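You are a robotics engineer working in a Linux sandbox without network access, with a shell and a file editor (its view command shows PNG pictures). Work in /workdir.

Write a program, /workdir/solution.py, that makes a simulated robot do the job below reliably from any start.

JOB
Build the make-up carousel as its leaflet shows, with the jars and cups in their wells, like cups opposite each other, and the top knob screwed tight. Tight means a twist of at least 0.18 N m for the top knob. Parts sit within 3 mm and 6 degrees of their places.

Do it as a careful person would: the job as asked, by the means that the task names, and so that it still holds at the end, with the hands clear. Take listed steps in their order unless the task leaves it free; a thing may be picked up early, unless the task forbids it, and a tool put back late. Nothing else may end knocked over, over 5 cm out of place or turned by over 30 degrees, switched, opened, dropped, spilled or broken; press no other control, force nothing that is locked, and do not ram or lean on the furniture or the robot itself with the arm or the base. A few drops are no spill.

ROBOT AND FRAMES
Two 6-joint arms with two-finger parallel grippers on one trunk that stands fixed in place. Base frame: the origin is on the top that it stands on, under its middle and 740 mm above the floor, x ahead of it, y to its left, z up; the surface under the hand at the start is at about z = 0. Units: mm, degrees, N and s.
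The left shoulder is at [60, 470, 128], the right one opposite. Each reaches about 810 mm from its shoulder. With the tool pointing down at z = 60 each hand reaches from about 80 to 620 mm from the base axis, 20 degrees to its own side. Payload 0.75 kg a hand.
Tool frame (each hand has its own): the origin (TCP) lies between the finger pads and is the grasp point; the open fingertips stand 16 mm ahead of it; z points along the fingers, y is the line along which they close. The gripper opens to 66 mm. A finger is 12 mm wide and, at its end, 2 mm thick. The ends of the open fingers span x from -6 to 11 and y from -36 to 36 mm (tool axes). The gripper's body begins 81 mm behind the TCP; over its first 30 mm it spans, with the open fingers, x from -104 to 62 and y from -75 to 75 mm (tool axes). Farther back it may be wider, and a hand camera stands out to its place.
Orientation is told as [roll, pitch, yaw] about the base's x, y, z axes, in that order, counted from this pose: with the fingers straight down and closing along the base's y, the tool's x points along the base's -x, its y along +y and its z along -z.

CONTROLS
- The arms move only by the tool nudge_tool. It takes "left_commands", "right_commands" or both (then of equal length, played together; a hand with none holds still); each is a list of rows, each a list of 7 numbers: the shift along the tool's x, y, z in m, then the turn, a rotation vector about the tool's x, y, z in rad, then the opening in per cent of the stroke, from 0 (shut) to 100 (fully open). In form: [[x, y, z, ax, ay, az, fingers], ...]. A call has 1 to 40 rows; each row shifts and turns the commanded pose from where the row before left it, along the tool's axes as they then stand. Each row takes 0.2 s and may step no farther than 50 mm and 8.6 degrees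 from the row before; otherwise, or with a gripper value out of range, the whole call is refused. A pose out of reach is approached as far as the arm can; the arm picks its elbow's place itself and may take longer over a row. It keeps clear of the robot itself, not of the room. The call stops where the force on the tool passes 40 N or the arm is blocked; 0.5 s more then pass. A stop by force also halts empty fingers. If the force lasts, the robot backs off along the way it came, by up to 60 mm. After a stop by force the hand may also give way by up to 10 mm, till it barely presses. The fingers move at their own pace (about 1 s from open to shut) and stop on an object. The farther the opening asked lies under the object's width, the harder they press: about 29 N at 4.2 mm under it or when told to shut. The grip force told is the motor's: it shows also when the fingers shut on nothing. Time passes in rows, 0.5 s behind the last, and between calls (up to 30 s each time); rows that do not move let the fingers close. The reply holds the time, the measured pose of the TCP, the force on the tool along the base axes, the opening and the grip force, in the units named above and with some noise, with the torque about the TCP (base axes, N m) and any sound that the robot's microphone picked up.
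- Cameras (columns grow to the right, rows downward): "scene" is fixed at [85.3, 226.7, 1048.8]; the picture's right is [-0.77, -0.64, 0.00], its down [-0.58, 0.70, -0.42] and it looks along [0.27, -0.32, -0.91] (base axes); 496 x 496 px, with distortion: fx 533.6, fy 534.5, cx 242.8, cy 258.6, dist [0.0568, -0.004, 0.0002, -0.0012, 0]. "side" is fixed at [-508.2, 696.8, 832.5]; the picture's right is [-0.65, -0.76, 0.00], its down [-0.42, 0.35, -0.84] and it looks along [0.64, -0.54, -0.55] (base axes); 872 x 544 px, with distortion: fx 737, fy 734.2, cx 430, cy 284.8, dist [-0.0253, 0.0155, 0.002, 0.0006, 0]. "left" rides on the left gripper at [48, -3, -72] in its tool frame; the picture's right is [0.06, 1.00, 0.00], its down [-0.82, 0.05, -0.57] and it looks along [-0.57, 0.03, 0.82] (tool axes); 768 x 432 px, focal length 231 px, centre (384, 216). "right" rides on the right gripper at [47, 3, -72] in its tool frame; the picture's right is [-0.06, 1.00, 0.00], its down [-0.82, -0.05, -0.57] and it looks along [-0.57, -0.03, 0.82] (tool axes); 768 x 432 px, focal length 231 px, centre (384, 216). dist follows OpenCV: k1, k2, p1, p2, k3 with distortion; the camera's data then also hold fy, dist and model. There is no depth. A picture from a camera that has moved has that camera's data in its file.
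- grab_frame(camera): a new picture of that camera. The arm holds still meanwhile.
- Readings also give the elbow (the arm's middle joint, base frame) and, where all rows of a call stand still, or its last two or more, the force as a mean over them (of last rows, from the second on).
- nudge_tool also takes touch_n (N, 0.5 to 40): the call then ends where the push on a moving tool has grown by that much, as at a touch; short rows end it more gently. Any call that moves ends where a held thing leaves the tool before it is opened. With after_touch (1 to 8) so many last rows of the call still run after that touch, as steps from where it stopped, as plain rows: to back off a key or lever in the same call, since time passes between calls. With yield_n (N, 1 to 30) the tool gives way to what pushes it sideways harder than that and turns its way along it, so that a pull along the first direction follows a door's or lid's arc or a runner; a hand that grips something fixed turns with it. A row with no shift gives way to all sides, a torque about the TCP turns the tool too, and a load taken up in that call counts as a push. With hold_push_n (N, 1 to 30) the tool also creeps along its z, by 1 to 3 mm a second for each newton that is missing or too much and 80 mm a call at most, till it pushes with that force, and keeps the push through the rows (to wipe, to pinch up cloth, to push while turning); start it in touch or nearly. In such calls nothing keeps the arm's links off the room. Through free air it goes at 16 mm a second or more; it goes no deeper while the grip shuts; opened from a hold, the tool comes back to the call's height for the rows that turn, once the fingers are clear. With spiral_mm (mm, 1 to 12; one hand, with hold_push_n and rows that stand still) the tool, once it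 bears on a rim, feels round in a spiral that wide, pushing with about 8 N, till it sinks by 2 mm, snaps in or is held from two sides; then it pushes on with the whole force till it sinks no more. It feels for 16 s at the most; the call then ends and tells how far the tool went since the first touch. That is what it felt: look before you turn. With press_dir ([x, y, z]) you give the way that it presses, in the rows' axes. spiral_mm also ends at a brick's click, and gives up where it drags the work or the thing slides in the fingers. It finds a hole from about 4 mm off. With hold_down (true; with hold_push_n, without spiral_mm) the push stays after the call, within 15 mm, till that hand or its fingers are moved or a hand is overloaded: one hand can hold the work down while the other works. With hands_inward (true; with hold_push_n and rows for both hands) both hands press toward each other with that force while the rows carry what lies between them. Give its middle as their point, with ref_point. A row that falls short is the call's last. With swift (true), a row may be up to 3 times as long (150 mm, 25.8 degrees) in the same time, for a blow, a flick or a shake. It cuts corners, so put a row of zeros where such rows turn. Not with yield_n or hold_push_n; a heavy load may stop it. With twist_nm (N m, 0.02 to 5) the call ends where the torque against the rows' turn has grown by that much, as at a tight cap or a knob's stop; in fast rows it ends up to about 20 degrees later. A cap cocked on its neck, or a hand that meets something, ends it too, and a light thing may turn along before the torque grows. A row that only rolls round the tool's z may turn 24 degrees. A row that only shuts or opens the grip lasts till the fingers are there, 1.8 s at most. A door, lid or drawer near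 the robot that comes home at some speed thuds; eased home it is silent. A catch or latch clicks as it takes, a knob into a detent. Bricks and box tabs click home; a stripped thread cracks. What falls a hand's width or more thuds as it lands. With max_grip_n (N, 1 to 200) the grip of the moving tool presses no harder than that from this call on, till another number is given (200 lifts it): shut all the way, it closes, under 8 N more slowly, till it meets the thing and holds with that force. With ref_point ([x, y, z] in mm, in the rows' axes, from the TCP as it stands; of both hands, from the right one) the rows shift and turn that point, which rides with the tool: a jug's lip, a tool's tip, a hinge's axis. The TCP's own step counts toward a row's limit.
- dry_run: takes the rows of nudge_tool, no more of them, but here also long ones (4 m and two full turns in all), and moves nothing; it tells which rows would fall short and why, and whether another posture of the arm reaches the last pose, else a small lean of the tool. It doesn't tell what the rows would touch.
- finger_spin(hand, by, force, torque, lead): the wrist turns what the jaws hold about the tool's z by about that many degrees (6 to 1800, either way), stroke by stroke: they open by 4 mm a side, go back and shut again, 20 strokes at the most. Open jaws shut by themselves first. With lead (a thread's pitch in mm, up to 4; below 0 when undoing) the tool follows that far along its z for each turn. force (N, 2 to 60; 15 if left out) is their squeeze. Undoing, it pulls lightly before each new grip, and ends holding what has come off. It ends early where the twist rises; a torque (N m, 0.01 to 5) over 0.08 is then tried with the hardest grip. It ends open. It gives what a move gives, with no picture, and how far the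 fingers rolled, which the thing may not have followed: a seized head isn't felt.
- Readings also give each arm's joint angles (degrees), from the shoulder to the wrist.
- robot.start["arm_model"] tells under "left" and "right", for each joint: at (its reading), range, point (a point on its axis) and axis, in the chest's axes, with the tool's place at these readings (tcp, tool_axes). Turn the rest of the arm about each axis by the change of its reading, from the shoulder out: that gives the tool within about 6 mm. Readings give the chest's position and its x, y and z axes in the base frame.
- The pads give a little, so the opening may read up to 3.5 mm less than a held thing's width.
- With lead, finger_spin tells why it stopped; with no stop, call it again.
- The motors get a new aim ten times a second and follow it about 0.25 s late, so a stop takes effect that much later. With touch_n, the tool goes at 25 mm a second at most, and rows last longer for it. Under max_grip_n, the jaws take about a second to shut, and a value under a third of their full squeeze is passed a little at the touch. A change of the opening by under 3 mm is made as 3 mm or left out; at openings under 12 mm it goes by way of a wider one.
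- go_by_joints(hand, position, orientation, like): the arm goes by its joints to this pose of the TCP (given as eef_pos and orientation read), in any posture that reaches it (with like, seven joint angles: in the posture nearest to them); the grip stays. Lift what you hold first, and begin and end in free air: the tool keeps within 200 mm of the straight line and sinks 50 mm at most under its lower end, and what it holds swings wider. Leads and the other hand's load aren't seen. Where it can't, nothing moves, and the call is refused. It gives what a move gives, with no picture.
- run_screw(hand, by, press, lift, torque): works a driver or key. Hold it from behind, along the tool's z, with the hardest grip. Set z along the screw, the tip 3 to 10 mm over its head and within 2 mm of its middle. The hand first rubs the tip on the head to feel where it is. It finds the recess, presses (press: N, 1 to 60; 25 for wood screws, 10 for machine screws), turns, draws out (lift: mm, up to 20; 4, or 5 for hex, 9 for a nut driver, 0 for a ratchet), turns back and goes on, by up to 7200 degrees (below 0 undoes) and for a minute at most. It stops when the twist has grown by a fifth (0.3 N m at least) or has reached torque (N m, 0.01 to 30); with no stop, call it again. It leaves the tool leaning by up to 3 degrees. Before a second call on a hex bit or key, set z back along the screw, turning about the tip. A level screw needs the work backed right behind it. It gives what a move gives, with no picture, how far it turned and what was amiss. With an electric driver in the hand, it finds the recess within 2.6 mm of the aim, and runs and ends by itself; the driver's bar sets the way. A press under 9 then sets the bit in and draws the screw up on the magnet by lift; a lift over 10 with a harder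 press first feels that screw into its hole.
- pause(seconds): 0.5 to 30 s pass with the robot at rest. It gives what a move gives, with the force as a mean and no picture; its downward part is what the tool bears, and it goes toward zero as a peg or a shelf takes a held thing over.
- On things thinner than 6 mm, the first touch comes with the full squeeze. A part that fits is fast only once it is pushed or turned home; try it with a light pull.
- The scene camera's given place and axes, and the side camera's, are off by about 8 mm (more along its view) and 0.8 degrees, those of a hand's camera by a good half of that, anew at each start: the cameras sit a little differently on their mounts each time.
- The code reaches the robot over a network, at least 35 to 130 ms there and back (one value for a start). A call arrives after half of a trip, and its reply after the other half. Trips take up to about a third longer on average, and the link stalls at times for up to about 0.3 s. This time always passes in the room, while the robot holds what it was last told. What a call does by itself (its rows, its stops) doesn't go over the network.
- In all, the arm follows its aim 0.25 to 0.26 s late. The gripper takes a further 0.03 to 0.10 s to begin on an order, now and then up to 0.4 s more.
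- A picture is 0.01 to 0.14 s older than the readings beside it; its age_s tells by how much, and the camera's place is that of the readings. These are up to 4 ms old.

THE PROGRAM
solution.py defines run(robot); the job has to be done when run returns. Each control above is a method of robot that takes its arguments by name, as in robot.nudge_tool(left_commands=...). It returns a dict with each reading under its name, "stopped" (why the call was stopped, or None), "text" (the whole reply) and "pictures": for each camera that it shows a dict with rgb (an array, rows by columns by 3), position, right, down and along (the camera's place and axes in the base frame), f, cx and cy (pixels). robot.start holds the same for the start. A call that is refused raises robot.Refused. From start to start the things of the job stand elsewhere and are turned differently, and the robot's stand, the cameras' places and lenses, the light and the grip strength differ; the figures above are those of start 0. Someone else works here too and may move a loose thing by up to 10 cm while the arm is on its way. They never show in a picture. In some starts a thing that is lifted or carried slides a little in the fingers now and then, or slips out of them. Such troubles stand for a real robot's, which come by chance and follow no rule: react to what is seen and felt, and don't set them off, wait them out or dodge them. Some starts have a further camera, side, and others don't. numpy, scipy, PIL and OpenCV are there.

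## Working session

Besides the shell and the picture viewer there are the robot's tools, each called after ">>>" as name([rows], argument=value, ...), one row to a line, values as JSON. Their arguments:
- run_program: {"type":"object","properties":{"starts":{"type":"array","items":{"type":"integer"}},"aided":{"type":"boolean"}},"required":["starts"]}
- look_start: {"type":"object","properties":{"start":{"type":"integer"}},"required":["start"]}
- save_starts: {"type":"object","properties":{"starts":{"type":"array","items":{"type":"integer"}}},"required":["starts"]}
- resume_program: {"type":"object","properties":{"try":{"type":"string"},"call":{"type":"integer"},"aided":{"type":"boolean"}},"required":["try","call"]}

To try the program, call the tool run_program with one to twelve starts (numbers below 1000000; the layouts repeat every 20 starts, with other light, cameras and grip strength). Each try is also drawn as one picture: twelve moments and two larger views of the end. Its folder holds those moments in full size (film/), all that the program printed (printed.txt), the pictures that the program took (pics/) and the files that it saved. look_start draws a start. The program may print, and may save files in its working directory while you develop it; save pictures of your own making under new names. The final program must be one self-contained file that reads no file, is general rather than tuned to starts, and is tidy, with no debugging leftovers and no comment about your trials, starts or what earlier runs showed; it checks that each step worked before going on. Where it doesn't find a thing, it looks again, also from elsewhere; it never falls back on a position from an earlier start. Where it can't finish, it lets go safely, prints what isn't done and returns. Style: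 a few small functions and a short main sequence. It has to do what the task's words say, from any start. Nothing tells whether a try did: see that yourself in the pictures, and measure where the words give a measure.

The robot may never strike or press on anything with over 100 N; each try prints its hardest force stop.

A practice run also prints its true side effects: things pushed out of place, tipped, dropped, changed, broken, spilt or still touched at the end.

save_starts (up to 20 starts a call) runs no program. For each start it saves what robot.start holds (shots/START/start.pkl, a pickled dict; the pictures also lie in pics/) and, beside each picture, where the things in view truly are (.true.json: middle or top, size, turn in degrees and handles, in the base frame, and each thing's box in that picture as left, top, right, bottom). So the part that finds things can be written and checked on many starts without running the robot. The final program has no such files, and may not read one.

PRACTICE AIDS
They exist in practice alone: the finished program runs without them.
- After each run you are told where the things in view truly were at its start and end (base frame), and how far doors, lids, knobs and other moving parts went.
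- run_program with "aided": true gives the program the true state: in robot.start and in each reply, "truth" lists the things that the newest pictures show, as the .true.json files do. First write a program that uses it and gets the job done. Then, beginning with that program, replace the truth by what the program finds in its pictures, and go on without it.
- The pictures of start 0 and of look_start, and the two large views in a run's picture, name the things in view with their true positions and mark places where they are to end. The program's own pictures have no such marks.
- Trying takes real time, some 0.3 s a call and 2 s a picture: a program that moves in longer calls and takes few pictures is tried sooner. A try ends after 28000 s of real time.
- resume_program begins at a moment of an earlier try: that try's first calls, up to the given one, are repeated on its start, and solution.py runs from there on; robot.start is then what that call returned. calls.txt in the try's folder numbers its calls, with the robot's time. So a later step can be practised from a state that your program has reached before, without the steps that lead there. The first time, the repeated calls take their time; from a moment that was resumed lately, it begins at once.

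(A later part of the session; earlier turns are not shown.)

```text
truly, at the start (base frame, mm): carousel foot middle [445.0, -95.0, 91.0], turned -88.0 degrees; bearing ring middle [175.0, 121.0, 5.0], turned 67.0 degrees; spacer sleeve middle [428.0, 333.0, 16.0], turned 17.0 degrees; collar middle [378.0, 14.0, 13.0], turned -22.0 degrees; large tier middle [425.0, 140.0, 39.0], turned -90.0 degrees; small tier middle [404.0, -304.0, 29.0], turned -92.0 degrees; divider middle [365.0, -435.0, 31.0], turned -90.0 degrees; powder jar middle [280.0, 45.0, 23.0], turned -90.0 degrees; tall cup middle [292.0, -199.0, 27.0], turned -11.0 degrees; divider middle [410.0, -435.0, 31.0], turned -90.0 degrees; powder jar middle [307.0, -46.0, 23.0], turned 85.0 degrees; low cup middle [373.0, -202.0, 21.0], turned -6.0 degrees; divider middle [455.0, -435.0, 31.0], turned -90.0 degrees; powder jar middle [280.0, 175.0, 23.0], turned -90.0 degrees; tall cup middle [195.0, -415.0, 19.0], turned 143.0 degrees; divider middle [500.0, -435.0, 31.0], turned -90.0 degrees
truly, at the end (base frame, mm): carousel foot middle [428.0, -79.0, 91.0], turned -83.0 degrees; bearing ring middle [175.0, 121.0, 5.0], turned 67.0 degrees; spacer sleeve middle [428.0, 333.0, 16.0], turned 17.0 degrees; collar middle [378.0, 14.0, 13.0], turned -22.0 degrees; large tier middle [425.0, 140.0, 39.0], turned -90.0 degrees; small tier middle [404.0, -304.0, 29.0], turned -92.0 degrees; divider middle [365.0, -435.0, 31.0], turned -90.0 degrees; powder jar middle [280.0, 45.0, 23.0], turned -90.0 degrees; tall cup middle [292.0, -199.0, 27.0], turned -11.0 degrees; divider middle [410.0, -435.0, 31.0], turned -90.0 degrees; powder jar middle [307.0, -46.0, 23.0], turned 85.0 degrees; low cup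 middle [373.0, -202.0, 21.0], turned -6.0 degrees; divider middle [455.0, -435.0, 31.0], turned -90.0 degrees; powder jar middle [280.0, 175.0, 23.0], turned -90.0 degrees; tall cup middle [195.0, -415.0, 19.0], turned 143.0 degrees; divider middle [500.0, -435.0, 31.0], turned -90.0 degrees
9]
   move [-0.5 0.1 1.3] [-0.8 -0.8 -1.5]
   sight #804 [-0.4 -1.1 -0.0 -0.0 0.1 0.0] 0.96 0.70
 pick foot right [431.1 -70.0 8.0] tilt 0.00 lean 12.00 yaw 39.77 t 1300.40
   sight #808 [-0.2 0.1 -0.1 -0.0 0.1 0.0] 0.97 0.72
   settle 1 [0.0 -0.6 1.2]
   sight #811 [0.1 0.2 -0.0 0.0 0.1 -0.0] 0.96 0.74
   move [-0.3 -0.7 0.5] [0.8 0.9 -0.3]
   grip 7.60 25.20
 set down [432.0 -69.0 8.0]
   held 7.6 #818 [0.1 0.5 -0.2 -0.0 0.2 -0.0] 0.96 0.67
   move [0.5 -0.3 0.6] [1.5 2.3 -6.3]
   move [-0.6 -1.8 1.2] [0.0 0.2 1.1]
   sight #823 [-0.5 0.1 0.0 -0.0 0.1 -0.0] 0.96 0.72
!! 1326#823 set down: the foot cannot be brought to a free place
Trouble: the foot cannot be brought to a free place.
Not done: large tier, small tier, foot, divider, bearing ring, tall cup, low cup, powder jar, top knob, spacer sleeve, collar, tightening the knob.



................................................................................................................................................................................................................................................................................................................................................................................................................................................................................................................................................................................................................................................................................................................................................................................................................................................................................................................................................................................................................................................................................................................................................................................................................................................
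SUMMARY t 1334.3 cpu 164 steps 1
279#147 held foot [-1.0 -0.2 -4.7 -0.7 0.8 0.0] 0.96
287#152 set down: the foot cannot be brought to a free place
461#265 set down: the foot cannot be brought to a free place
645#380 set down: the foot cannot be brought to a free place
868#527 set down: the foot cannot be brought to a free place
1100#676 set down: the foot cannot be brought to a free place
1326#823 set down: the foot cannot be brought to a free place

start 15: the program ran to its end; ended at 2102 s after 1035 calls; force stops 0; side effects: none; picture: runs/026_start15/film.png
truly, at the start (base frame, mm): carousel foot middle [402.0, 37.0, 91.0], turned -173.0 degrees; bearing ring middle [350.0, 390.0, 13.0], turned -90.0 degrees; spacer sleeve middle [400.0, 395.0, 16.0], turned 92.0 degrees; collar middle [286.0, -52.0, 13.0], turned -65.0 degrees; large tier middle [425.0, 240.0, 39.0], turned -90.0 degrees; small tier middle [417.0, -187.0, 29.0], turned -117.0 degrees; divider middle [365.0, -335.0, 31.0], turned -90.0 degrees; powder jar middle [272.0, 119.0, 23.0], turned 179.0 degrees; tall cup middle [290.0, -115.0, 27.0], turned -90.0 degrees; divider middle [410.0, -335.0, 31.0], turned -90.0 degrees; powder jar middle [303.0, 199.0, 23.0], turned 95.0 degrees; low cup middle [290.0, -183.0, 21.0], turned -90.0 degrees; divider middle [455.0, -335.0, 31.0], turned -90.0 degrees; powder jar middle [300.0, 277.0, 23.0], turned 173.0 degrees; tall cup middle [153.0, -347.0, 19.0], turned 55.0 degrees; divider middle [500.0, -335.0, 31.0], turned -90.0 degrees
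truly, at the end (base frame, mm): carousel foot middle [163.0, 9.0, 83.0], turned -149.0 degrees; bearing ring middle [163.0, 8.0, 19.0], turned -158.0 degrees; spacer sleeve middle [163.0, 8.0, 94.0], turned 6.0 degrees; collar middle [163.0, 9.0, 148.0], turned 86.0 degrees; large tier middle [163.0, 9.0, 55.0], turned -104.0 degrees; small tier middle [164.0, 9.0, 123.0], turned -107.0 degrees; divider middle [212.0, -4.0, 48.0], turned 166.0 degrees; powder jar middle [211.0, 37.0, 42.0], turned -91.0 degrees; tall cup middle [143.0, 46.0, 125.0], turned -30.0 degrees; divider middle [175.0, 56.0, 48.0], turned -104.0 degrees; powder jar middle [191.0, -39.0, 42.0], turned 158.0 degrees; low cup middle [201.0, 29.0, 119.0], turned -122.0 degrees; divider middle [115.0, 21.0, 48.0], turned -14.0 degrees; powder jar middle [115.0, -19.0, 42.0], turned 62.0 degrees; tall cup middle [184.0, -29.0, 125.0], turned 112.0 degrees; divider middle [151.0, -39.0, 48.0], turned -104.0 degrees

   sight #925 [0.1 -0.1 -0.5 0.1 -0.1 0.0] 0.92 1.00
   settle 4 [-0.3 0.0 3.6]
   grip 29.00 32.70
 stroke 0.57 175.02 ft 0.08
   sight #945 [0.1 0.0 -0.5 0.1 -0.1 0.0] 0.88 1.00
   settle 2 [-0.8 -0.0 2.8]
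   grip 28.30 33.50
 stroke 0.60 174.48 ft 0.06
   sight #963 [-0.2 -0.1 -0.8 0.1 -0.1 0.0] 0.88 1.00
   settle 2 [-0.6 -0.7 2.2]
   grip 29.00 33.30
 stroke 0.55 173.70 ft 0.08
   sight #981 [-0.1 0.3 -0.6 0.1 -0.1 0.0] 0.93 1.00
   settle 2 [-0.2 0.6 3.3]
   grip 28.30 32.90
 stroke 0.60 173.14 ft 0.07
   sight #999 [-0.1 -0.1 -0.4 0.1 -0.1 -0.0] 0.92 0.99
   settle 2 [-0.3 0.7 2.4]
   grip 29.00 33.00
 stroke 0.65 172.77 ft 0.06
   sight #1017 [0.2 0.2 -0.8 0.1 -0.1 -0.0] 0.84 1.00
   settle 2 [-0.3 0.3 2.1]
   grip 28.30 32.70
 stroke 2.29 172.00 ft 0.34
   base #1030 [-0.3 0.3 -0.1 0.0 0.0 -1.0] 0.86 0.34
   sight #1030 [0.2 -1.0 -0.2 0.1 -0.0 -0.0] 0.90 1.00
The carousel is built and its knob is tight.



................................................................................................................................................................................................................................................................................................................................................................................................................................................................................................................................................................................................................................................................................................................................................................................................................................................................................................................................................................................................................................................................................................................................................................................................................................................
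SUMMARY t 2102.4 cpu 104 steps 20
764#356 misplaced powder jar [3.4 1.0 -3.2 2.7 -6.0 -0.0]
863#404 misplaced powder jar [2.8 1.9 -2.1 2.7 -6.9 0.0]
863#404 rearrange powder jar [214.7 32.7 25.9] 7.39
948#448 misplaced powder jar [3.1 1.8 -2.0 2.8 -6.2 -0.0]
1035#494 misplaced powder jar [3.0 -1.8 -3.1 -4.4 -4.9 0.0]
1536#744 rearrange top knob [284.3 -3.9 8.0] 0.00

start 17: the program ran to its end; ended at 1014 s after 507 calls; force stops 0; side effects: none; picture: runs/026_start17/film.png
truly, at the start (base frame, mm): carousel foot middle [390.0, 15.0, 91.0], turned -90.0 degrees; bearing ring middle [368.0, 385.0, 13.0], turned 163.0 degrees; spacer sleeve middle [484.0, 378.0, 16.0], turned -125.0 degrees; collar middle [357.0, 120.0, 13.0], turned -49.0 degrees; large tier middle [425.0, 240.0, 39.0], turned -90.0 degrees; small tier middle [440.0, -185.0, 29.0], turned -90.0 degrees; divider middle [365.0, -335.0, 31.0], turned -90.0 degrees; powder jar middle [280.0, 145.0, 23.0], turned -90.0 degrees; tall cup middle [309.0, -125.0, 27.0], turned -26.0 degrees; divider middle [410.0, -335.0, 31.0], turned -90.0 degrees; powder jar middle [271.0, 196.0, 23.0], turned 120.0 degrees; low cup middle [290.0, -183.0, 21.0], turned -90.0 degrees; divider middle [455.0, -335.0, 31.0], turned -90.0 degrees; powder jar middle [280.0, 275.0, 23.0], turned -90.0 degrees; tall cup middle [181.0, -303.0, 19.0], turned 10.0 degrees; divider middle [500.0, -335.0, 31.0], turned -90.0 degrees
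truly, at the end (base frame, mm): carousel foot middle [166.0, -1.0, 83.0], turned -116.0 degrees; bearing ring middle [166.0, -1.0, 19.0], turned 79.0 degrees; spacer sleeve middle [484.0, 378.0, 16.0], turned -126.0 degrees; collar middle [355.0, 120.0, 13.0], turned -50.0 degrees; large tier middle [166.0, -1.0, 55.0], turned -116.0 degrees; small tier middle [437.0, -185.0, 29.0], turned -90.0 degrees; divider middle [361.0, -330.0, 36.0], turned -90.0 degrees; powder jar middle [278.0, 145.0, 23.0], turned -90.0 degrees; tall cup middle [306.0, -125.0, 27.0], turned -26.0 degrees; divider middle [403.0, -335.0, 31.0], turned -90.0 degrees; powder jar middle [270.0, 196.0, 23.0], turned 120.0 degrees; low cup middle [287.0, -183.0, 21.0], turned -90.0 degrees; divider middle [448.0, -335.0, 31.0], turned -90.0 degrees; powder jar middle [279.0, 275.0, 23.0], turned -90.0 degrees; tall cup middle [181.0, -303.0, 19.0], turned 10.0 degrees; divider middle [493.0, -335.0, 31.0], turned -90.0 degrees
der -5.36 0 cpu 0.36
 pick divider right [358.8 -326.5 11.0] tilt 0.00 lean 10.00 yaw 90.99 t 945.30
   sight #482 [0.4 2.3 -0.0 -0.1 0.0 -0.6] 0.92 1.00
   settle 1 [-0.0 1.2 -0.1]
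   sight #485 [0.3 -3.0 0.0 0.1 0.0 -0.0] 0.90 1.00
   move [-1.0 0.3 -0.8] [-1.0 -1.2 -0.9]
   grip 2.80 33.30
 insert [214.4 -17.8 28.0] yaw -24.71
   held 2.8 #492 [-0.2 -0.1 0.4 0.1 -0.4 0.1] 1.00 0.47
   base #492 [-3.6 -2.1 -0.2 0.0 0.0 -0.5] 0.15 0.55
!! 982#492 insert divider: the carousel is no longer there
Trouble: the carousel is no longer there.
Not done: small tier, divider, tall cup, low cup, powder jar, top knob, spacer sleeve, collar, tightening the knob.
 set down [359.4 -327.2 11.0]
   held 2.8 #499 [0.0 0.0 0.3 -0.2 0.0 0.0] 0.89 0.47
   move [-0.5 0.4 0.1] [0.3 -0.5 -0.1]
   move [-0.6 -0.1 2.0] [-2.6 -1.4 4.3]
   sight #504 [0.1 2.3 0.1 0.1 0.0 0.7] 0.88 1.00



................................................................................................................................................................................................................................................................................................................................................................................................................................................................................................................................................................................................................................................................................................................................................................................................................................................................................................................................................................................................................................................................................................................................................................................................................................................
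SUMMARY t 1013.4 cpu 101 steps 4
402#193 insert divider: the carousel is no longer there
515#253 insert divider: the carousel is no longer there
636#313 insert divider: the carousel is no longer there
756#373 held divider [-1.6 0.5 1.9 -0.5 -1.8 -0.0] 0.67
756#373 insert divider: the carousel is no longer there
868#432 insert divider: the carousel is no longer there
982#492 insert divider: the carousel is no longer there

start 19: the program ran to its end; ended at 1925 s after 942 calls; force stops 0; side effects: none; picture: runs/026_start19/film.png
truly, at the start (base frame, mm): carousel foot middle [390.0, -85.0, 91.0], turned -90.0 degrees; bearing ring middle [192.0, 194.0, 5.0], turned -87.0 degrees; spacer sleeve middle [444.0, 326.0, 16.0], turned 131.0 degrees; collar middle [272.0, -23.0, 13.0], turned -90.0 degrees; large tier middle [425.0, 140.0, 39.0], turned -90.0 degrees; small tier middle [440.0, -285.0, 29.0], turned -90.0 degrees; divider middle [365.0, -435.0, 31.0], turned -90.0 degrees; powder jar middle [290.0, 32.0, 23.0], turned 32.0 degrees; tall cup middle [325.0, -191.0, 27.0], turned 30.0 degrees; divider middle [410.0, -435.0, 31.0], turned -90.0 degrees; powder jar middle [280.0, 110.0, 23.0], turned -90.0 degrees; low cup middle [290.0, -283.0, 21.0], turned -90.0 degrees; divider middle [455.0, -435.0, 31.0], turned -90.0 degrees; powder jar middle [280.0, 175.0, 23.0], turned -90.0 degrees; tall cup middle [304.0, -394.0, 27.0], turned -173.0 degrees; divider middle [500.0, -435.0, 31.0], turned -90.0 degrees
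truly, at the end (base frame, mm): carousel foot middle [164.0, 4.0, 83.0], turned -62.0 degrees; bearing ring middle [164.0, 4.0, 19.0], turned -100.0 degrees; spacer sleeve middle [164.0, 4.0, 94.0], turned -29.0 degrees; collar middle [165.0, 4.0, 148.0], turned -154.0 degrees; large tier middle [165.0, 3.0, 55.0], turned -102.0 degrees; small tier middle [164.0, 4.0, 123.0], turned -12.0 degrees; divider middle [213.0, -7.0, 48.0], turned 168.0 degrees; powder jar middle [211.0, 33.0, 42.0], turned 45.0 degrees; tall cup middle [140.0, 39.0, 125.0], turned 116.0 degrees; divider middle [175.0, 51.0, 48.0], turned -102.0 degrees; powder jar middle [195.0, -43.0, 42.0], turned -106.0 degrees; low cup middle [199.0, 28.0, 119.0], turned -96.0 degrees; divider middle [116.0, 13.0, 48.0], turned -12.0 degrees; powder jar middle [118.0, -27.0, 42.0], turned -175.0 degrees; tall cup middle [187.0, -32.0, 125.0], turned -69.0 degrees; divider middle [155.0, -46.0, 48.0], turned -102.0 degrees
.1 0.0] 0.93 1.00
   settle 2 [0.4 0.0 4.5]
   grip 28.70 32.00
 stroke 0.60 176.79 ft 0.10
   sight #812 [-0.4 -0.0 -0.6 -0.0 0.0 0.0] 0.90 1.00
   settle 2 [0.6 0.2 2.1]
   grip 28.70 31.80
 stroke 0.52 176.22 ft 0.05
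   sight #830 [0.0 -0.3 -0.9 -0.0 0.1 -0.0] 0.90 1.00
   settle 2 [0.4 0.8 0.1]
   grip 28.40 32.20
 stroke 0.50 175.32 ft 0.05
   sight #848 [0.1 0.3 -0.3 -0.0 0.1 -0.0] 0.90 1.00
   settle 2 [0.0 0.7 1.5]
   grip 29.00 31.90
 stroke 0.59 174.98 ft 0.07
   sight #866 [-0.0 -0.2 -0.7 -0.1 0.0 0.0] 0.92 1.00
   settle 2 [-0.4 -0.0 2.9]
   grip 28.40 32.50
 stroke 0.66 174.32 ft 0.05
   sight #884 [0.2 -0.2 -0.6 -0.0 0.0 -0.0] 0.88 1.00
   settle 3 [0.6 0.0 -0.2]
   grip 28.70 32.10
 stroke 0.54 173.74 ft 0.06
   sight #903 [-0.3 -0.0 -0.4 0.0 0.1 -0.0] 0.92 1.00
   settle 2 [0.4 0.6 1.9]
   grip 28.40 32.20
 stroke 0.66 173.39 ft 0.05
   sight #921 [0.1 -0.3 -0.7 -0.0 0.1 -0.0] 0.90 1.00
   settle 2 [0.4 0.3 0.9]
   grip 29.00 32.30
 stroke 2.62 172.70 ft 0.36
   base #937 [-0.1 -0.5 0.2 0.0 -0.0 -0.7] 0.95 0.23
   sight #937 [-0.0 0.6 -0.2 -0.0 0.1 -0.0] 0.94 1.00
The carousel is built and its knob is tight.



................................................................................................................................................................................................................................................................................................................................................................................................................................................................................................................................................................................................................................................................................................................................................................................................................................................................................................................................................................................................................................................................................................................................................................................................................................................
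SUMMARY t 1925.3 cpu 111 steps 20
889#422 pick powder jar: the fingers did not get the powder jar
1325#638 held low cup [-0.1 0.1 -2.8 -0.8 0.0 0.0] 0.56

start 22: the program ran to its end; ended at 2297 s after 1136 calls; force stops 0; side effects: none; picture: runs/026_start22/film.png
truly, at the start (base frame, mm): carousel foot middle [412.0, 37.0, 91.0], turned -179.0 degrees; bearing ring middle [179.0, 251.0, 5.0], turned -167.0 degrees; spacer sleeve middle [440.0, 419.0, 16.0], turned -111.0 degrees; collar middle [272.0, 105.0, 13.0], turned 170.0 degrees; large tier middle [425.0, 240.0, 39.0], turned -90.0 degrees; small tier middle [440.0, -185.0, 29.0], turned -90.0 degrees; divider middle [365.0, -335.0, 31.0], turned -90.0 degrees; powder jar middle [302.0, -64.0, 23.0], turned -102.0 degrees; tall cup middle [372.0, -79.0, 27.0], turned 154.0 degrees; divider middle [410.0, -335.0, 31.0], turned -90.0 degrees; powder jar middle [279.0, 185.0, 23.0], turned -139.0 degrees; low cup middle [333.0, -184.0, 21.0], turned -106.0 degrees; divider middle [455.0, -335.0, 31.0], turned -90.0 degrees; powder jar middle [280.0, 275.0, 23.0], turned -90.0 degrees; tall cup middle [256.0, -313.0, 27.0], turned -180.0 degrees; divider middle [500.0, -335.0, 31.0], turned -90.0 degrees
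truly, at the end (base frame, mm): carousel foot middle [154.0, 3.0, 83.0], turned 153.0 degrees; bearing ring middle [154.0, 3.0, 19.0], turned 173.0 degrees; spacer sleeve middle [154.0, 3.0, 94.0], turned 91.0 degrees; collar middle [154.0, 3.0, 148.0], turned 94.0 degrees; large tier middle [154.0, 2.0, 55.0], turned -6.0 degrees; small tier middle [154.0, 3.0, 123.0], turned -95.0 degrees; divider middle [160.0, 52.0, 48.0], turned -97.0 degrees; powder jar middle [111.0, -33.0, 42.0], turned 95.0 degrees; tall cup middle [126.0, 37.0, 125.0], turned -136.0 degrees; divider middle [203.0, -4.0, 48.0], turned -6.0 degrees; powder jar middle [189.0, -41.0, 42.0], turned -130.0 degrees; low cup middle [187.0, 30.0, 119.0], turned -106.0 degrees; divider middle [105.0, 7.0, 48.0], turned -6.0 degrees; powder jar middle [197.0, 36.0, 42.0], turned -151.0 degrees; tall cup middle [181.0, -29.0, 125.0], turned -90.0 degrees; divider middle [149.0, -48.0, 48.0], turned -96.0 degrees
70 ft 0.06
   sight #1057 [-0.2 0.4 -0.8 0.0 0.0 -0.0] 0.89 1.00
   settle 2 [0.3 -0.5 -0.1]
   grip 28.80 32.90
 stroke 0.72 173.90 ft 0.07
   sight #1075 [-0.0 0.1 -0.4 0.1 -0.0 0.0] 0.90 1.00
   settle 3 [-0.7 0.4 1.6]
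   grip 28.20 33.20
 stroke 0.58 173.53 ft 0.08
   sight #1094 [-0.3 0.3 -0.5 0.0 -0.0 -0.0] 0.89 1.00
   settle 2 [-0.5 -0.1 1.9]
   grip 29.00 32.70
 stroke 0.78 173.03 ft 0.08
   sight #1112 [0.2 0.2 -0.6 0.0 -0.1 -0.0] 0.87 1.00
   settle 6 [-0.7 0.4 0.1]
   grip 28.00 32.80
 stroke 2.48 172.40 ft 0.38
   base #1131 [-0.9 2.7 0.1 0.0 0.0 -1.2] 0.80 0.33
   sight #1131 [0.7 -3.0 -0.0 0.1 0.1 -0.0] 0.99 1.00
The carousel is built and its knob is tight.



................................................................................................................................................................................................................................................................................................................................................................................................................................................................................................................................................................................................................................................................................................................................................................................................................................................................................................................................................................................................................................................................................................................................................................................................................................................
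SUMMARY t 2296.9 cpu 141 steps 20
473#224 held divider [1.9 -1.1 1.3 0.4 1.5 -0.2] 0.68
488#231 held divider [-1.4 0.8 0.7 -1.3 -1.9 -0.0] 0.48
515#244 insert divider: the divider does not go into its place
515#244 divider x6
1063#512 rearrange powder jar [550.9 -33.2 0.0] 0.00
1063#512 placed powder jar: no hand can get at the powder jar
1114#548 rearrange powder jar [549.0 -33.4 0.0] 0.00
1114#548 survey: no hand can get at the powder jar
1175#584 rearrange powder jar [229.4 390.8 17.9] 89.99
1229#603 held powder jar [-0.2 -1.1 -2.8 1.4 -1.9 1.3] 0.81
1237#608 rearrange powder jar [294.7 189.3 25.4] 88.55

start 27: the program ran to its end; ended at 2022 s after 1003 calls; force stops 0; side effects: none; picture: runs/026_start27/film.png
truly, at the start (base frame, mm): carousel foot middle [418.0, 33.0, 91.0], turned -165.0 degrees; bearing ring middle [359.0, 388.0, 13.0], turned -109.0 degrees; spacer sleeve middle [423.0, 421.0, 16.0], turned -46.0 degrees; collar middle [282.0, 44.0, 13.0], turned 157.0 degrees; large tier middle [425.0, 240.0, 39.0], turned -90.0 degrees; small tier middle [440.0, -185.0, 29.0], turned -90.0 degrees; divider middle [365.0, -335.0, 31.0], turned -90.0 degrees; powder jar middle [280.0, 145.0, 23.0], turned -90.0 degrees; tall cup middle [332.0, -123.0, 27.0], turned -125.0 degrees; divider middle [410.0, -335.0, 31.0], turned -90.0 degrees; powder jar middle [280.0, 210.0, 23.0], turned -90.0 degrees; low cup middle [290.0, -183.0, 21.0], turned -90.0 degrees; divider middle [455.0, -335.0, 31.0], turned -90.0 degrees; powder jar middle [280.0, 275.0, 23.0], turned -90.0 degrees; tall cup middle [210.0, -334.0, 17.0], turned -97.0 degrees; divider middle [500.0, -335.0, 31.0], turned -90.0 degrees
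truly, at the end (base frame, mm): carousel foot middle [160.0, 4.0, 83.0], turned 166.0 degrees; bearing ring middle [159.0, 5.0, 19.0], turned 93.0 degrees; spacer sleeve middle [160.0, 4.0, 94.0], turned 12.0 degrees; collar middle [159.0, 4.0, 148.0], turned 113.0 degrees; large tier middle [160.0, 4.0, 55.0], turned 137.0 degrees; small tier middle [160.0, 4.0, 123.0], turned -42.0 degrees; divider middle [196.0, -30.0, 48.0], turned 137.0 degrees; powder jar middle [105.0, 2.0, 42.0], turned 152.0 degrees; tall cup middle [203.0, 6.0, 125.0], turned 177.0 degrees; divider middle [126.0, -32.0, 48.0], turned -133.0 degrees; powder jar middle [161.0, -51.0, 42.0], turned 81.0 degrees; low cup middle [157.0, 47.0, 119.0], turned -57.0 degrees; divider middle [124.0, 37.0, 48.0], turned -43.0 degrees; powder jar middle [158.0, 59.0, 42.0], turned 41.0 degrees; tall cup middle [117.0, 2.0, 125.0], turned 7.0 degrees; divider middle [193.0, 40.0, 48.0], turned -133.0 degrees
4 0.2 2.0]
   grip 29.20 23.00
 stroke 0.69 177.17 ft 0.07
   sight #874 [0.1 0.3 -0.7 -0.1 0.0 -0.0] 0.91 1.00
   settle 2 [0.1 -0.4 1.6]
   grip 28.20 23.10
 stroke 0.59 176.44 ft 0.06
   sight #892 [0.1 0.2 -0.4 -0.1 0.0 -0.0] 0.96 1.00
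   settle 2 [0.7 -0.2 3.8]
   grip 29.20 23.20
 stroke 0.58 176.09 ft 0.07
   sight #910 [-0.2 -0.2 -0.8 -0.1 0.1 -0.0] 0.94 1.00
   settle 2 [0.1 0.1 1.9]
   grip 28.40 23.00
 stroke 0.57 175.31 ft 0.07
   sight #928 [0.0 0.2 -0.8 -0.1 0.1 -0.0] 0.90 1.00
   settle 2 [0.4 0.2 3.2]
   grip 29.20 23.10
 stroke 0.60 174.46 ft 0.07
   sight #946 [-0.0 0.0 -0.4 -0.0 0.1 0.0] 0.95 1.00
   settle 2 [0.2 -0.1 1.3]
   grip 28.20 23.40
 stroke 0.49 174.05 ft 0.08
   sight #964 [0.1 0.4 -0.6 -0.1 0.0 -0.0] 0.91 1.00
   settle 2 [0.8 -0.5 3.4]
   grip 29.20 22.60
 stroke 0.69 173.50 ft 0.06
   sight #982 [-0.2 -0.2 -0.5 -0.0 0.2 0.0] 0.92 1.00
   settle 2 [-0.2 -0.7 0.6]
   grip 28.20 23.20
 stroke 2.48 172.97 ft 0.34
   base #998 [-0.4 0.8 0.3 -0.0 0.0 -0.9] 0.88 0.31
   sight #998 [0.5 -0.9 -0.1 0.0 -0.1 -0.0] 0.91 1.00
The carousel is built and its knob is tight.



................................................................................................................................................................................................................................................................................................................................................................................................................................................................................................................................................................................................................................................................................................................................................................................................................................................................................................................................................................................................................................................................................................................................................................................................................................................
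SUMMARY t 2021.5 cpu 115 steps 20
235#105 pick foot: the foot is no longer there
1228#586 rearrange tall cup [227.7 -339.8 15.7] 91.45
1268#606 rearrange tall cup [355.8 -82.9 26.3] 95.70

start 33: the program ran to its end; ended at 1412 s after 750 calls; force stops 0; side effects: none; picture: runs/026_start33/film.png
truly, at the start (base frame, mm): carousel foot middle [390.0, 15.0, 91.0], turned -90.0 degrees; bearing ring middle [380.0, 387.0, 13.0], turned 110.0 degrees; spacer sleeve middle [440.0, 390.0, 16.0], turned -90.0 degrees; collar middle [282.0, 15.0, 13.0], turned 60.0 degrees; large tier middle [425.0, 240.0, 39.0], turned -90.0 degrees; small tier middle [418.0, -184.0, 29.0], turned -150.0 degrees; divider middle [365.0, -335.0, 31.0], turned -90.0 degrees; powder jar middle [280.0, 145.0, 23.0], turned -90.0 degrees; tall cup middle [290.0, -115.0, 27.0], turned -90.0 degrees; divider middle [410.0, -335.0, 31.0], turned -90.0 degrees; powder jar middle [280.0, 210.0, 23.0], turned -90.0 degrees; low cup middle [277.0, -197.0, 21.0], turned 136.0 degrees; divider middle [455.0, -335.0, 31.0], turned -90.0 degrees; powder jar middle [296.0, 264.0, 23.0], turned -162.0 degrees; tall cup middle [230.0, -362.0, 23.0], turned -100.0 degrees; divider middle [500.0, -335.0, 31.0], turned -90.0 degrees
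truly, at the end (base frame, mm): carousel foot middle [161.0, 5.0, 83.0], turned -113.0 degrees; bearing ring middle [160.0, 5.0, 19.0], turned 54.0 degrees; spacer sleeve middle [440.0, 390.0, 16.0], turned -90.0 degrees; collar middle [282.0, 15.0, 13.0], turned 60.0 degrees; large tier middle [161.0, 4.0, 55.0], turned -109.0 degrees; small tier middle [418.0, -184.0, 29.0], turned -150.0 degrees; divider middle [207.0, -12.0, 48.0], turned 160.0 degrees; powder jar middle [110.0, -21.0, 43.0], turned 175.0 degrees; tall cup middle [290.0, -115.0, 27.0], turned -90.0 degrees; divider middle [144.0, -44.0, 48.0], turned -109.0 degrees; powder jar middle [184.0, -47.0, 43.0], turned 127.0 degrees; low cup middle [277.0, -197.0, 21.0], turned 136.0 degrees; divider middle [177.0, 50.0, 48.0], turned -110.0 degrees; powder jar middle [211.0, 28.0, 43.0], turned 122.0 degrees; tall cup middle [230.0, -362.0, 23.0], turned -100.0 degrees; divider middle [113.0, 21.0, 48.0], turned 161.0 degrees
5 [0.0 0.0 0.0 0.0 0.0 0.0] 0.00 0.00
   base #707 [0.1 0.2 0.0 0.0 -0.1 0.0] 0.88 0.38
survey 12 pictures [247.5 -403.5] [523.5 430.5] sma(418,-185,8) tal(290,-117,8) low(277,-199,8) low(173,-292,0) jar(209,416,0) kno(285,-45,8) sle(440,387,8) col(282,12,8) tal(236,-364,5/18)
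 plan powder jar -7.40 0 cpu 0.50
 pick powder jar left [209.2 416.3 0.0] tilt 0.00 lean 24.00 yaw -79.97 t 1372.90
   sight #739 [0.1 -0.1 -0.9 0.0 0.0 0.0] 1.00 1.00
   settle 1 [0.0 -0.6 -0.7]
   sight #742 [0.0 -0.0 0.3 -0.0 -0.0 -0.0] 1.00 1.00
   move [-0.1 -1.0 10.8] [0.4 -0.6 1.9]
   grip 3.00 0.10
!! 1401#744 pick powder jar: the fingers did not get the powder jar
Trouble: the fingers did not get the powder jar.
Not done: small tier, tall cup, low cup, powder jar, top knob, spacer sleeve, collar, tightening the knob.



................................................................................................................................................................................................................................................................................................................................................................................................................................................................................................................................................................................................................................................................................................................................................................................................................................................................................................................................................................................................................................................................................................................................................................................................................................................
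SUMMARY t 1412.4 cpu 137 steps 11
271#127 pick bearing ring: the bearing ring is no longer there
972#489 pick powder jar: the fingers did not get the powder jar
1054#540 pick powder jar: the fingers did not get the powder jar
1136#589 pick powder jar: the fingers did not get the powder jar
1222#640 pick powder jar: the fingers did not get the powder jar
1318#695 pick powder jar: the fingers did not get the powder jar
1401#744 pick powder jar: the fingers did not get the powder jar
```

```bash
cd /workdir/runs/026_start4; ls; ls pics | wc -l; grep -n -B8 -A12 "left the tool" printed.txt | cut -c1-330 | head -90
```

```text
calls.txt
film
film.png
log.pkl
pics
printed.txt
solution.py
314
14-   sight #98 [-1.0 1.6 0.9 0.1 0.1 -0.0] 0.86 0.47
15- pick foot right [163.1 -86.2 0.9] tilt 0.00 lean 0.00 yaw 71.34 t 224.40
16-   sight #105 [0.9 0.9 -1.3 -0.1 0.1 0.0] 0.89 0.96
17-   settle 1 [-0.1 0.9 2.1]
18-   sight #108 [-0.2 0.7 -0.2 -0.1 0.1 0.0] 0.93 0.87
19-   move [-0.3 -0.4 2.3] [0.9 1.4 0.4]
20-   grip 7.60 33.30
21- set down [162.0 3.0 0.0]
22:!! 253#113 set down: the right arm was stopped: stopped in row 7 (right hand): the held thing left the tool; the commanded pose is 
23:Trouble: the right arm was stopped: stopped in row 7 (right hand): the held thing left the tool; the commanded pose is now the measured one.
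24-survey 12 pictures [241.5 -403.5] [520.5 433.5] lar(421,239,8) sma(435,-184,8) foo(161,-24,0) div(360,-334,11) div(405,-334,11) div(450,-334,11) div(495,-334,11) rin(371,408,8) tal(310,-132,8) tal(114,-329,0) low(293,-228,8) low(274,-366,8) jar(274,17,8) jar(282,376,8) jar(277,209,8) jar(277,274,8) kno(286,-75,8) sle(476,404,
25- pick foot right [161.8 -24.7 0.0] tilt 0.00 lean 0.00 yaw 80.00 t 307.60
26-   sight #154 [0.3 0.0 -0.8 -0.1 0.1 0.0] 0.87 0.95
27-   settle 1 [0.9 0.4 1.8]
28-   sight #157 [0.1 0.3 0.2 -0.1 0.0 0.0] 0.89 0.87
29-   move [0.8 0.1 0.5] [0.1 -1.4 -1.0]
30-   grip 7.60 32.80
31- set down [162.0 3.0 0.0]
32-   held 7.6 #164 [0.3 0.5 -0.0 -0.1 -0.1 0.0] 0.97 0.74
33-   move [1.9 1.9 0.5] [-0.2 2.8 -6.9]
34-   move [0.9 1.3 1.1] [1.0 3.4 -0.6]
35-   sight #169 [0.5 -2.0 -1.2 -0.1 0.0 0.0] 0.91 0.97
--
87- plan divider -6.32 0 cpu 0.61
88- pick divider right [405.5 -334.5 11.0] tilt 0.00 lean 10.00 yaw 89.99 t 537.20
89-   sight #261 [0.9 -0.5 0.0 0.1 0.1 -0.2] 0.97 1.00
90-   settle 1 [0.2 0.9 -1.4]
91-   sight #264 [-0.2 -0.2 0.0 0.2 0.1 0.0] 0.94 1.00
92-   move [-0.1 0.5 -0.0] [-0.4 0.2 -0.6]
93-   grip 2.80 32.60
94- insert [163.7 -46.5 28.0] yaw 91.10
95:!! 558#269 insert divider: the right arm was stopped: stopped in row 5 (right hand): the held thing left the tool; the commanded pose is 
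96:Trouble: the right arm was stopped: stopped in row 5 (right hand): the held thing left the tool; the commanded pose is now the measured one.
97-   base #279 [0.0 -0.8 -0.1 -0.0 0.0 -0.1] 0.85 0.27
98-survey 12 pictures [241.5 -403.5] [520.5 433.5] sma(435,-184,8) div(450,-334,11) div(494,-334,11) div(361,486,3) tal(309,-132,8) tal(114,-329,0) low(292,-228,8) low(274,-365,8) jar(273,17,8) jar(282,376,8) jar(276,274,8) jar(276,209,8) kno(286,-75,8) sle(476,404,8) col(268,76,8)
99- plan divider -6.41 0 cpu 0.66
100- pick divider right [451.0 -334.9 11.0] tilt 0.00 lean 10.00 yaw 88.92 t 613.90
101-   sight #310 [0.2 -0.6 0.0 0.1 0.1 0.9] 0.97 1.00
102-   settle 1 [1.0 -0.4 0.2]
103-   sight #313 [0.1 -0.4 0.0 0.2 0.1 0.1] 0.94 1.00
104-   move [0.4 -0.5 0.7] [-2.2 -0.8 0.4]
105-   grip 2.80 32.70
106- insert [163.6 -47.3 28.0] yaw 91.04
107-   held 2.8 #320 [-0.0 0.2 -0.1 0.2 0.2 -0.0] 0.96 0.34
108-   base #320 [0.1 1.9 -0.7 0.1 0.1 0.2] 0.75 0.44
--
189-!! 1202#603 pick divider: the divider is no longer there
190-Trouble: the divider is no longer there.
191-Not done: small tier, divider, tall cup, low cup, powder jar, top knob, spacer sleeve, collar, tightening the knob.
192-
193-
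194-
195-......................................................................................................................................................................................................................................................................................................................................
196-SUMMARY t 1212.1 cpu 135 steps 7
197:253#113 set down: the right arm was stopped: stopped in row 7 (right hand): the held thing left the tool; the commanded pose is 
198:558#269 insert divider: the right arm was stopped: stopped in row 5 (right hand): the held thing left the tool; the commanded pose is 
199-805#389 divider x2
200-813#394 rearrange divider [361.6 486.9 3.0] 0.00
201-813#394 placed divider: no hand can get at the divider
202-872#431 rearrange divider [395.6 -352.7 15.9] 75.95
203-872#431 survey: no hand can get at the divider
204-938#467 rearrange divider [258.5 534.0 3.0] 0.00
205-961#474 pick divider: the divider is no longer there
206-1018#510 rearrange divider [258.1 534.1 3.0] 0.00
207-1041#517 pick divider: the divider is no longer there
208-1121#560 pick divider: the divider is no longer there
209-1202#603 pick divider: the divider is no longer there
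```

View /workdir/runs/026_start4/film.png

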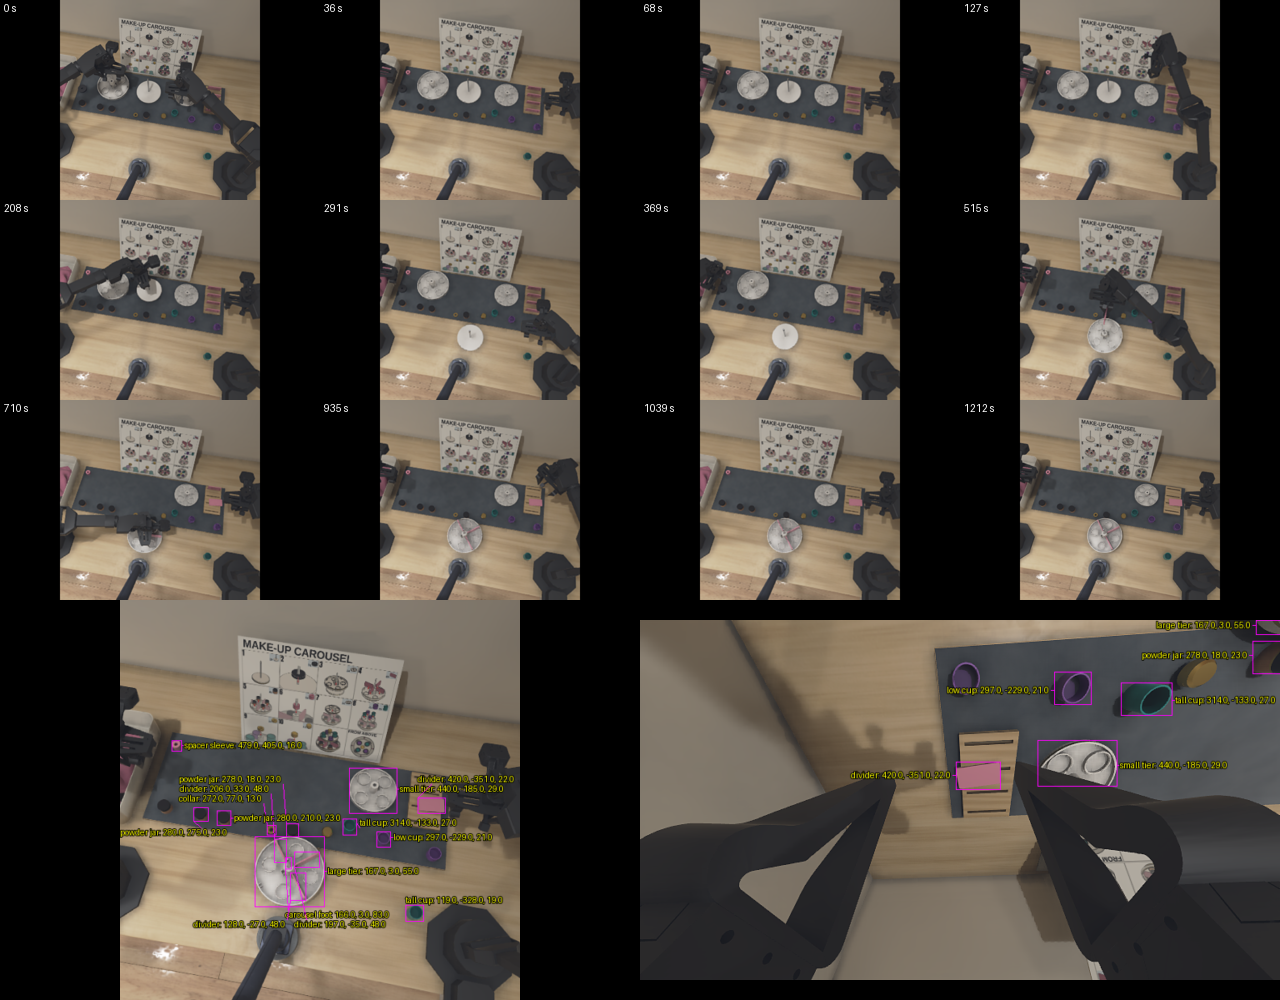

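View /workdir/runs/026_start10/film.png

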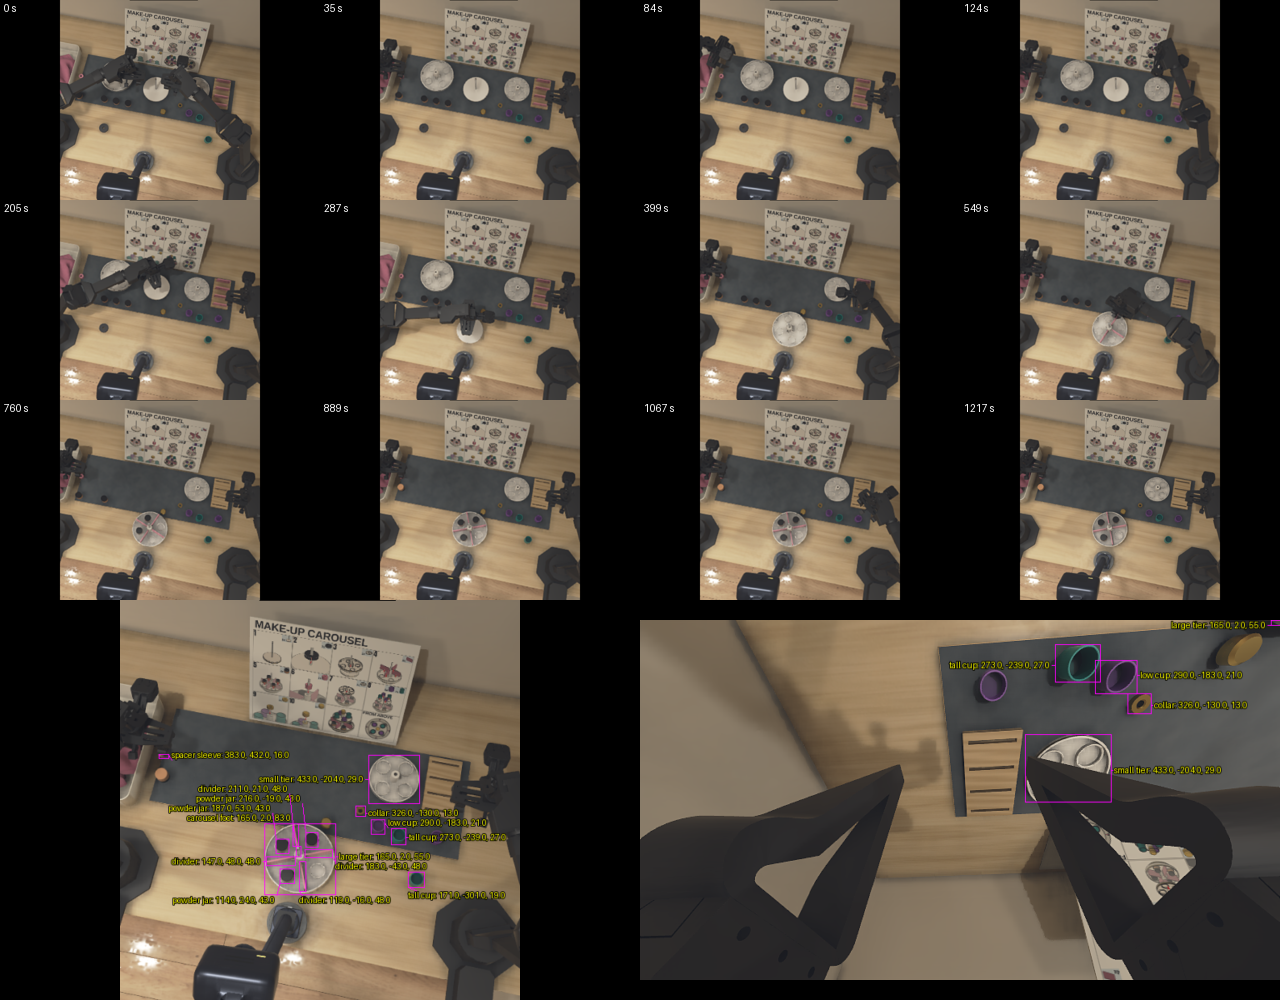

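```bash
cd /workdir/runs; for s in 8 10 11; do echo == $s; grep -n -B7 -A9 "^!!.*left the tool" 026_start$s/printed.txt | cut -c1-300 | grep -v "base #.* 0.00 0.00"; done
```

```text
== 8
166- pick powder jar left [280.2 163.1 8.0] tilt 0.00 lean 24.00 yaw -80.00 t 762.10
167-   sight #359 [-0.2 -0.3 -0.6 0.0 0.0 0.0] 0.93 1.00
168-   settle 1 [-0.8 0.3 -1.6]
169-   sight #362 [0.1 -0.1 0.2 -0.2 0.0 0.0] 0.91 1.00
170-   move [0.1 0.8 -0.3] [0.0 0.1 -0.2]
171-   grip 32.00 19.20
172- insert [131.0 51.0 28.0] yaw -56.37
173:!! 790#367 insert powder jar: the left arm was stopped: stopped in row 11 (left hand): the held thing left the tool; the commanded pose is n
174-Trouble: the left arm was stopped: stopped in row 11 (left hand): the held thing left the tool; the commanded pose is now the measured one.
175-   base #377 [0.3 0.4 -0.0 -0.0 0.0 0.1] 0.87 0.29
176-survey 12 pictures [247.5 -448.5] [526.5 388.5] sma(444,-229,8) tal(284,-120,8) tal(305,-432,8) low(302,-210,8) low(208,-379,0) jar(279,228,8) jar(225,146,0) jar(210,261,0) kno(285,-29,8) sle(475,373,8) col(273,29,8)
177- plan powder jar -7.36 0 cpu 5.25
178- pick powder jar left [225.6 146.5 0.0] tilt 0.00 lean 24.00 yaw -100.06 t 842.80
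179-   sight #411 [-0.3 -0.7 -0.4 0.0 -0.0 -0.0] 0.97 1.00
180-   settle 1 [0.0 0.5 -0.2]
181-   sight #414 [-0.0 -0.0 -0.1 -0.1 -0.0 0.0] 0.90 1.00
182-   move [1.2 0.3 0.1] [0.8 -0.6 0.5]
== 10
198- pick powder jar left [267.8 411.7 8.0] tilt 0.00 lean 12.00 yaw -79.99 t 832.80
199-   sight #411 [0.9 -0.0 -0.7 -0.0 -0.1 0.0] 0.74 1.00
200-   settle 1 [0.3 -0.3 0.5]
201-   sight #414 [0.2 -0.2 -0.6 -0.0 -0.1 0.0] 0.78 1.00
202-   move [0.6 -0.1 -0.0] [0.3 -0.6 -0.4]
203-   grip 31.90 17.70
204- insert [139.1 -51.4 28.0] yaw -113.34
205:!! 855#419 insert powder jar: the left arm was stopped: stopped in row 6 (left hand): the held thing left the tool; the commanded pose is no
206-Trouble: the left arm was stopped: stopped in row 6 (left hand): the held thing left the tool; the commanded pose is now the measured one.
207-   base #429 [-0.5 0.9 0.0 0.0 -0.0 -0.3] 0.98 0.11
208-   base #431 [0.4 0.2 -0.2 0.0 0.0 0.0] 0.92 0.41
209-survey 12 pictures [241.5 -403.5] [520.5 433.5] sma(429,-204,8) tal(270,-239,8) tal(168,-302,0) low(287,-338,8) low(287,-183,8) kno(268,-48,8) sle(377,431,8) col(322,-130,8) jar(548,-14,7/7)
210- plan powder jar None None cpu 0.09
211-!! 907#456 rearrange powder jar [548.1 -15.0 7.3] 7.89
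212-!! 907#456 survey: no hand can get at the powder jar
213-Trouble: no hand can get at the powder jar.
214-   base #465 [-0.6 0.3 -0.0 -0.0 0.0 0.0] 0.97 0.05
== 11
228-   sight #505 [1.0 0.1 -0.1 0.0 0.0 -0.0] 0.96 1.00
229-   settle 2 [-0.1 0.1 0.9]
230-   sight #509 [0.2 0.2 -0.7 0.1 -0.1 -0.0] 0.93 1.00
231-   move [-0.7 -0.9 0.3] [0.7 -0.7 -0.8]
232-   grip 23.70 27.90
233- insert [160.2 0.9 86.0] yaw -76.71
234-!! 1034#513 heard insert spacer sleeve heard: thud
235:!! 1035#514 insert spacer sleeve: the left arm was stopped: stopped in row 28 (left hand): the held thing left the tool; the commanded pose is n
236-Trouble: the left arm was stopped: stopped in row 28 (left hand): the held thing left the tool; the commanded pose is now the measured one.
237-   base #524 [0.6 1.7 -0.0 -0.1 0.0 0.7] 0.88 0.09
238-   base #526 [0.4 0.9 0.1 0.0 0.1 0.6] 0.89 0.32
239-survey 12 pictures [244.5 -406.5] [523.5 430.5] sma(439,-187,8) tal(288,-126,8) tal(295,-365,8) low(275,-215,8) kno(271,-48,8) sle(278,186,8) col(272,74,8) low(234,-310,4/19)
240- plan spacer sleeve -9.63 0 cpu 1.55
241- pick spacer sleeve left [278.3 186.6 8.0] tilt 0.00 lean 0.00 yaw -40.00 t 1083.80
242-   sight #558 [0.1 -1.1 0.4 -0.1 -0.1 -0.0] 0.98 1.00
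243-   settle 1 [-0.8 0.3 0.5]
244-   sight #561 [-0.1 0.0 -0.5 -0.2 -0.1 -0.0] 1.00 1.00
```

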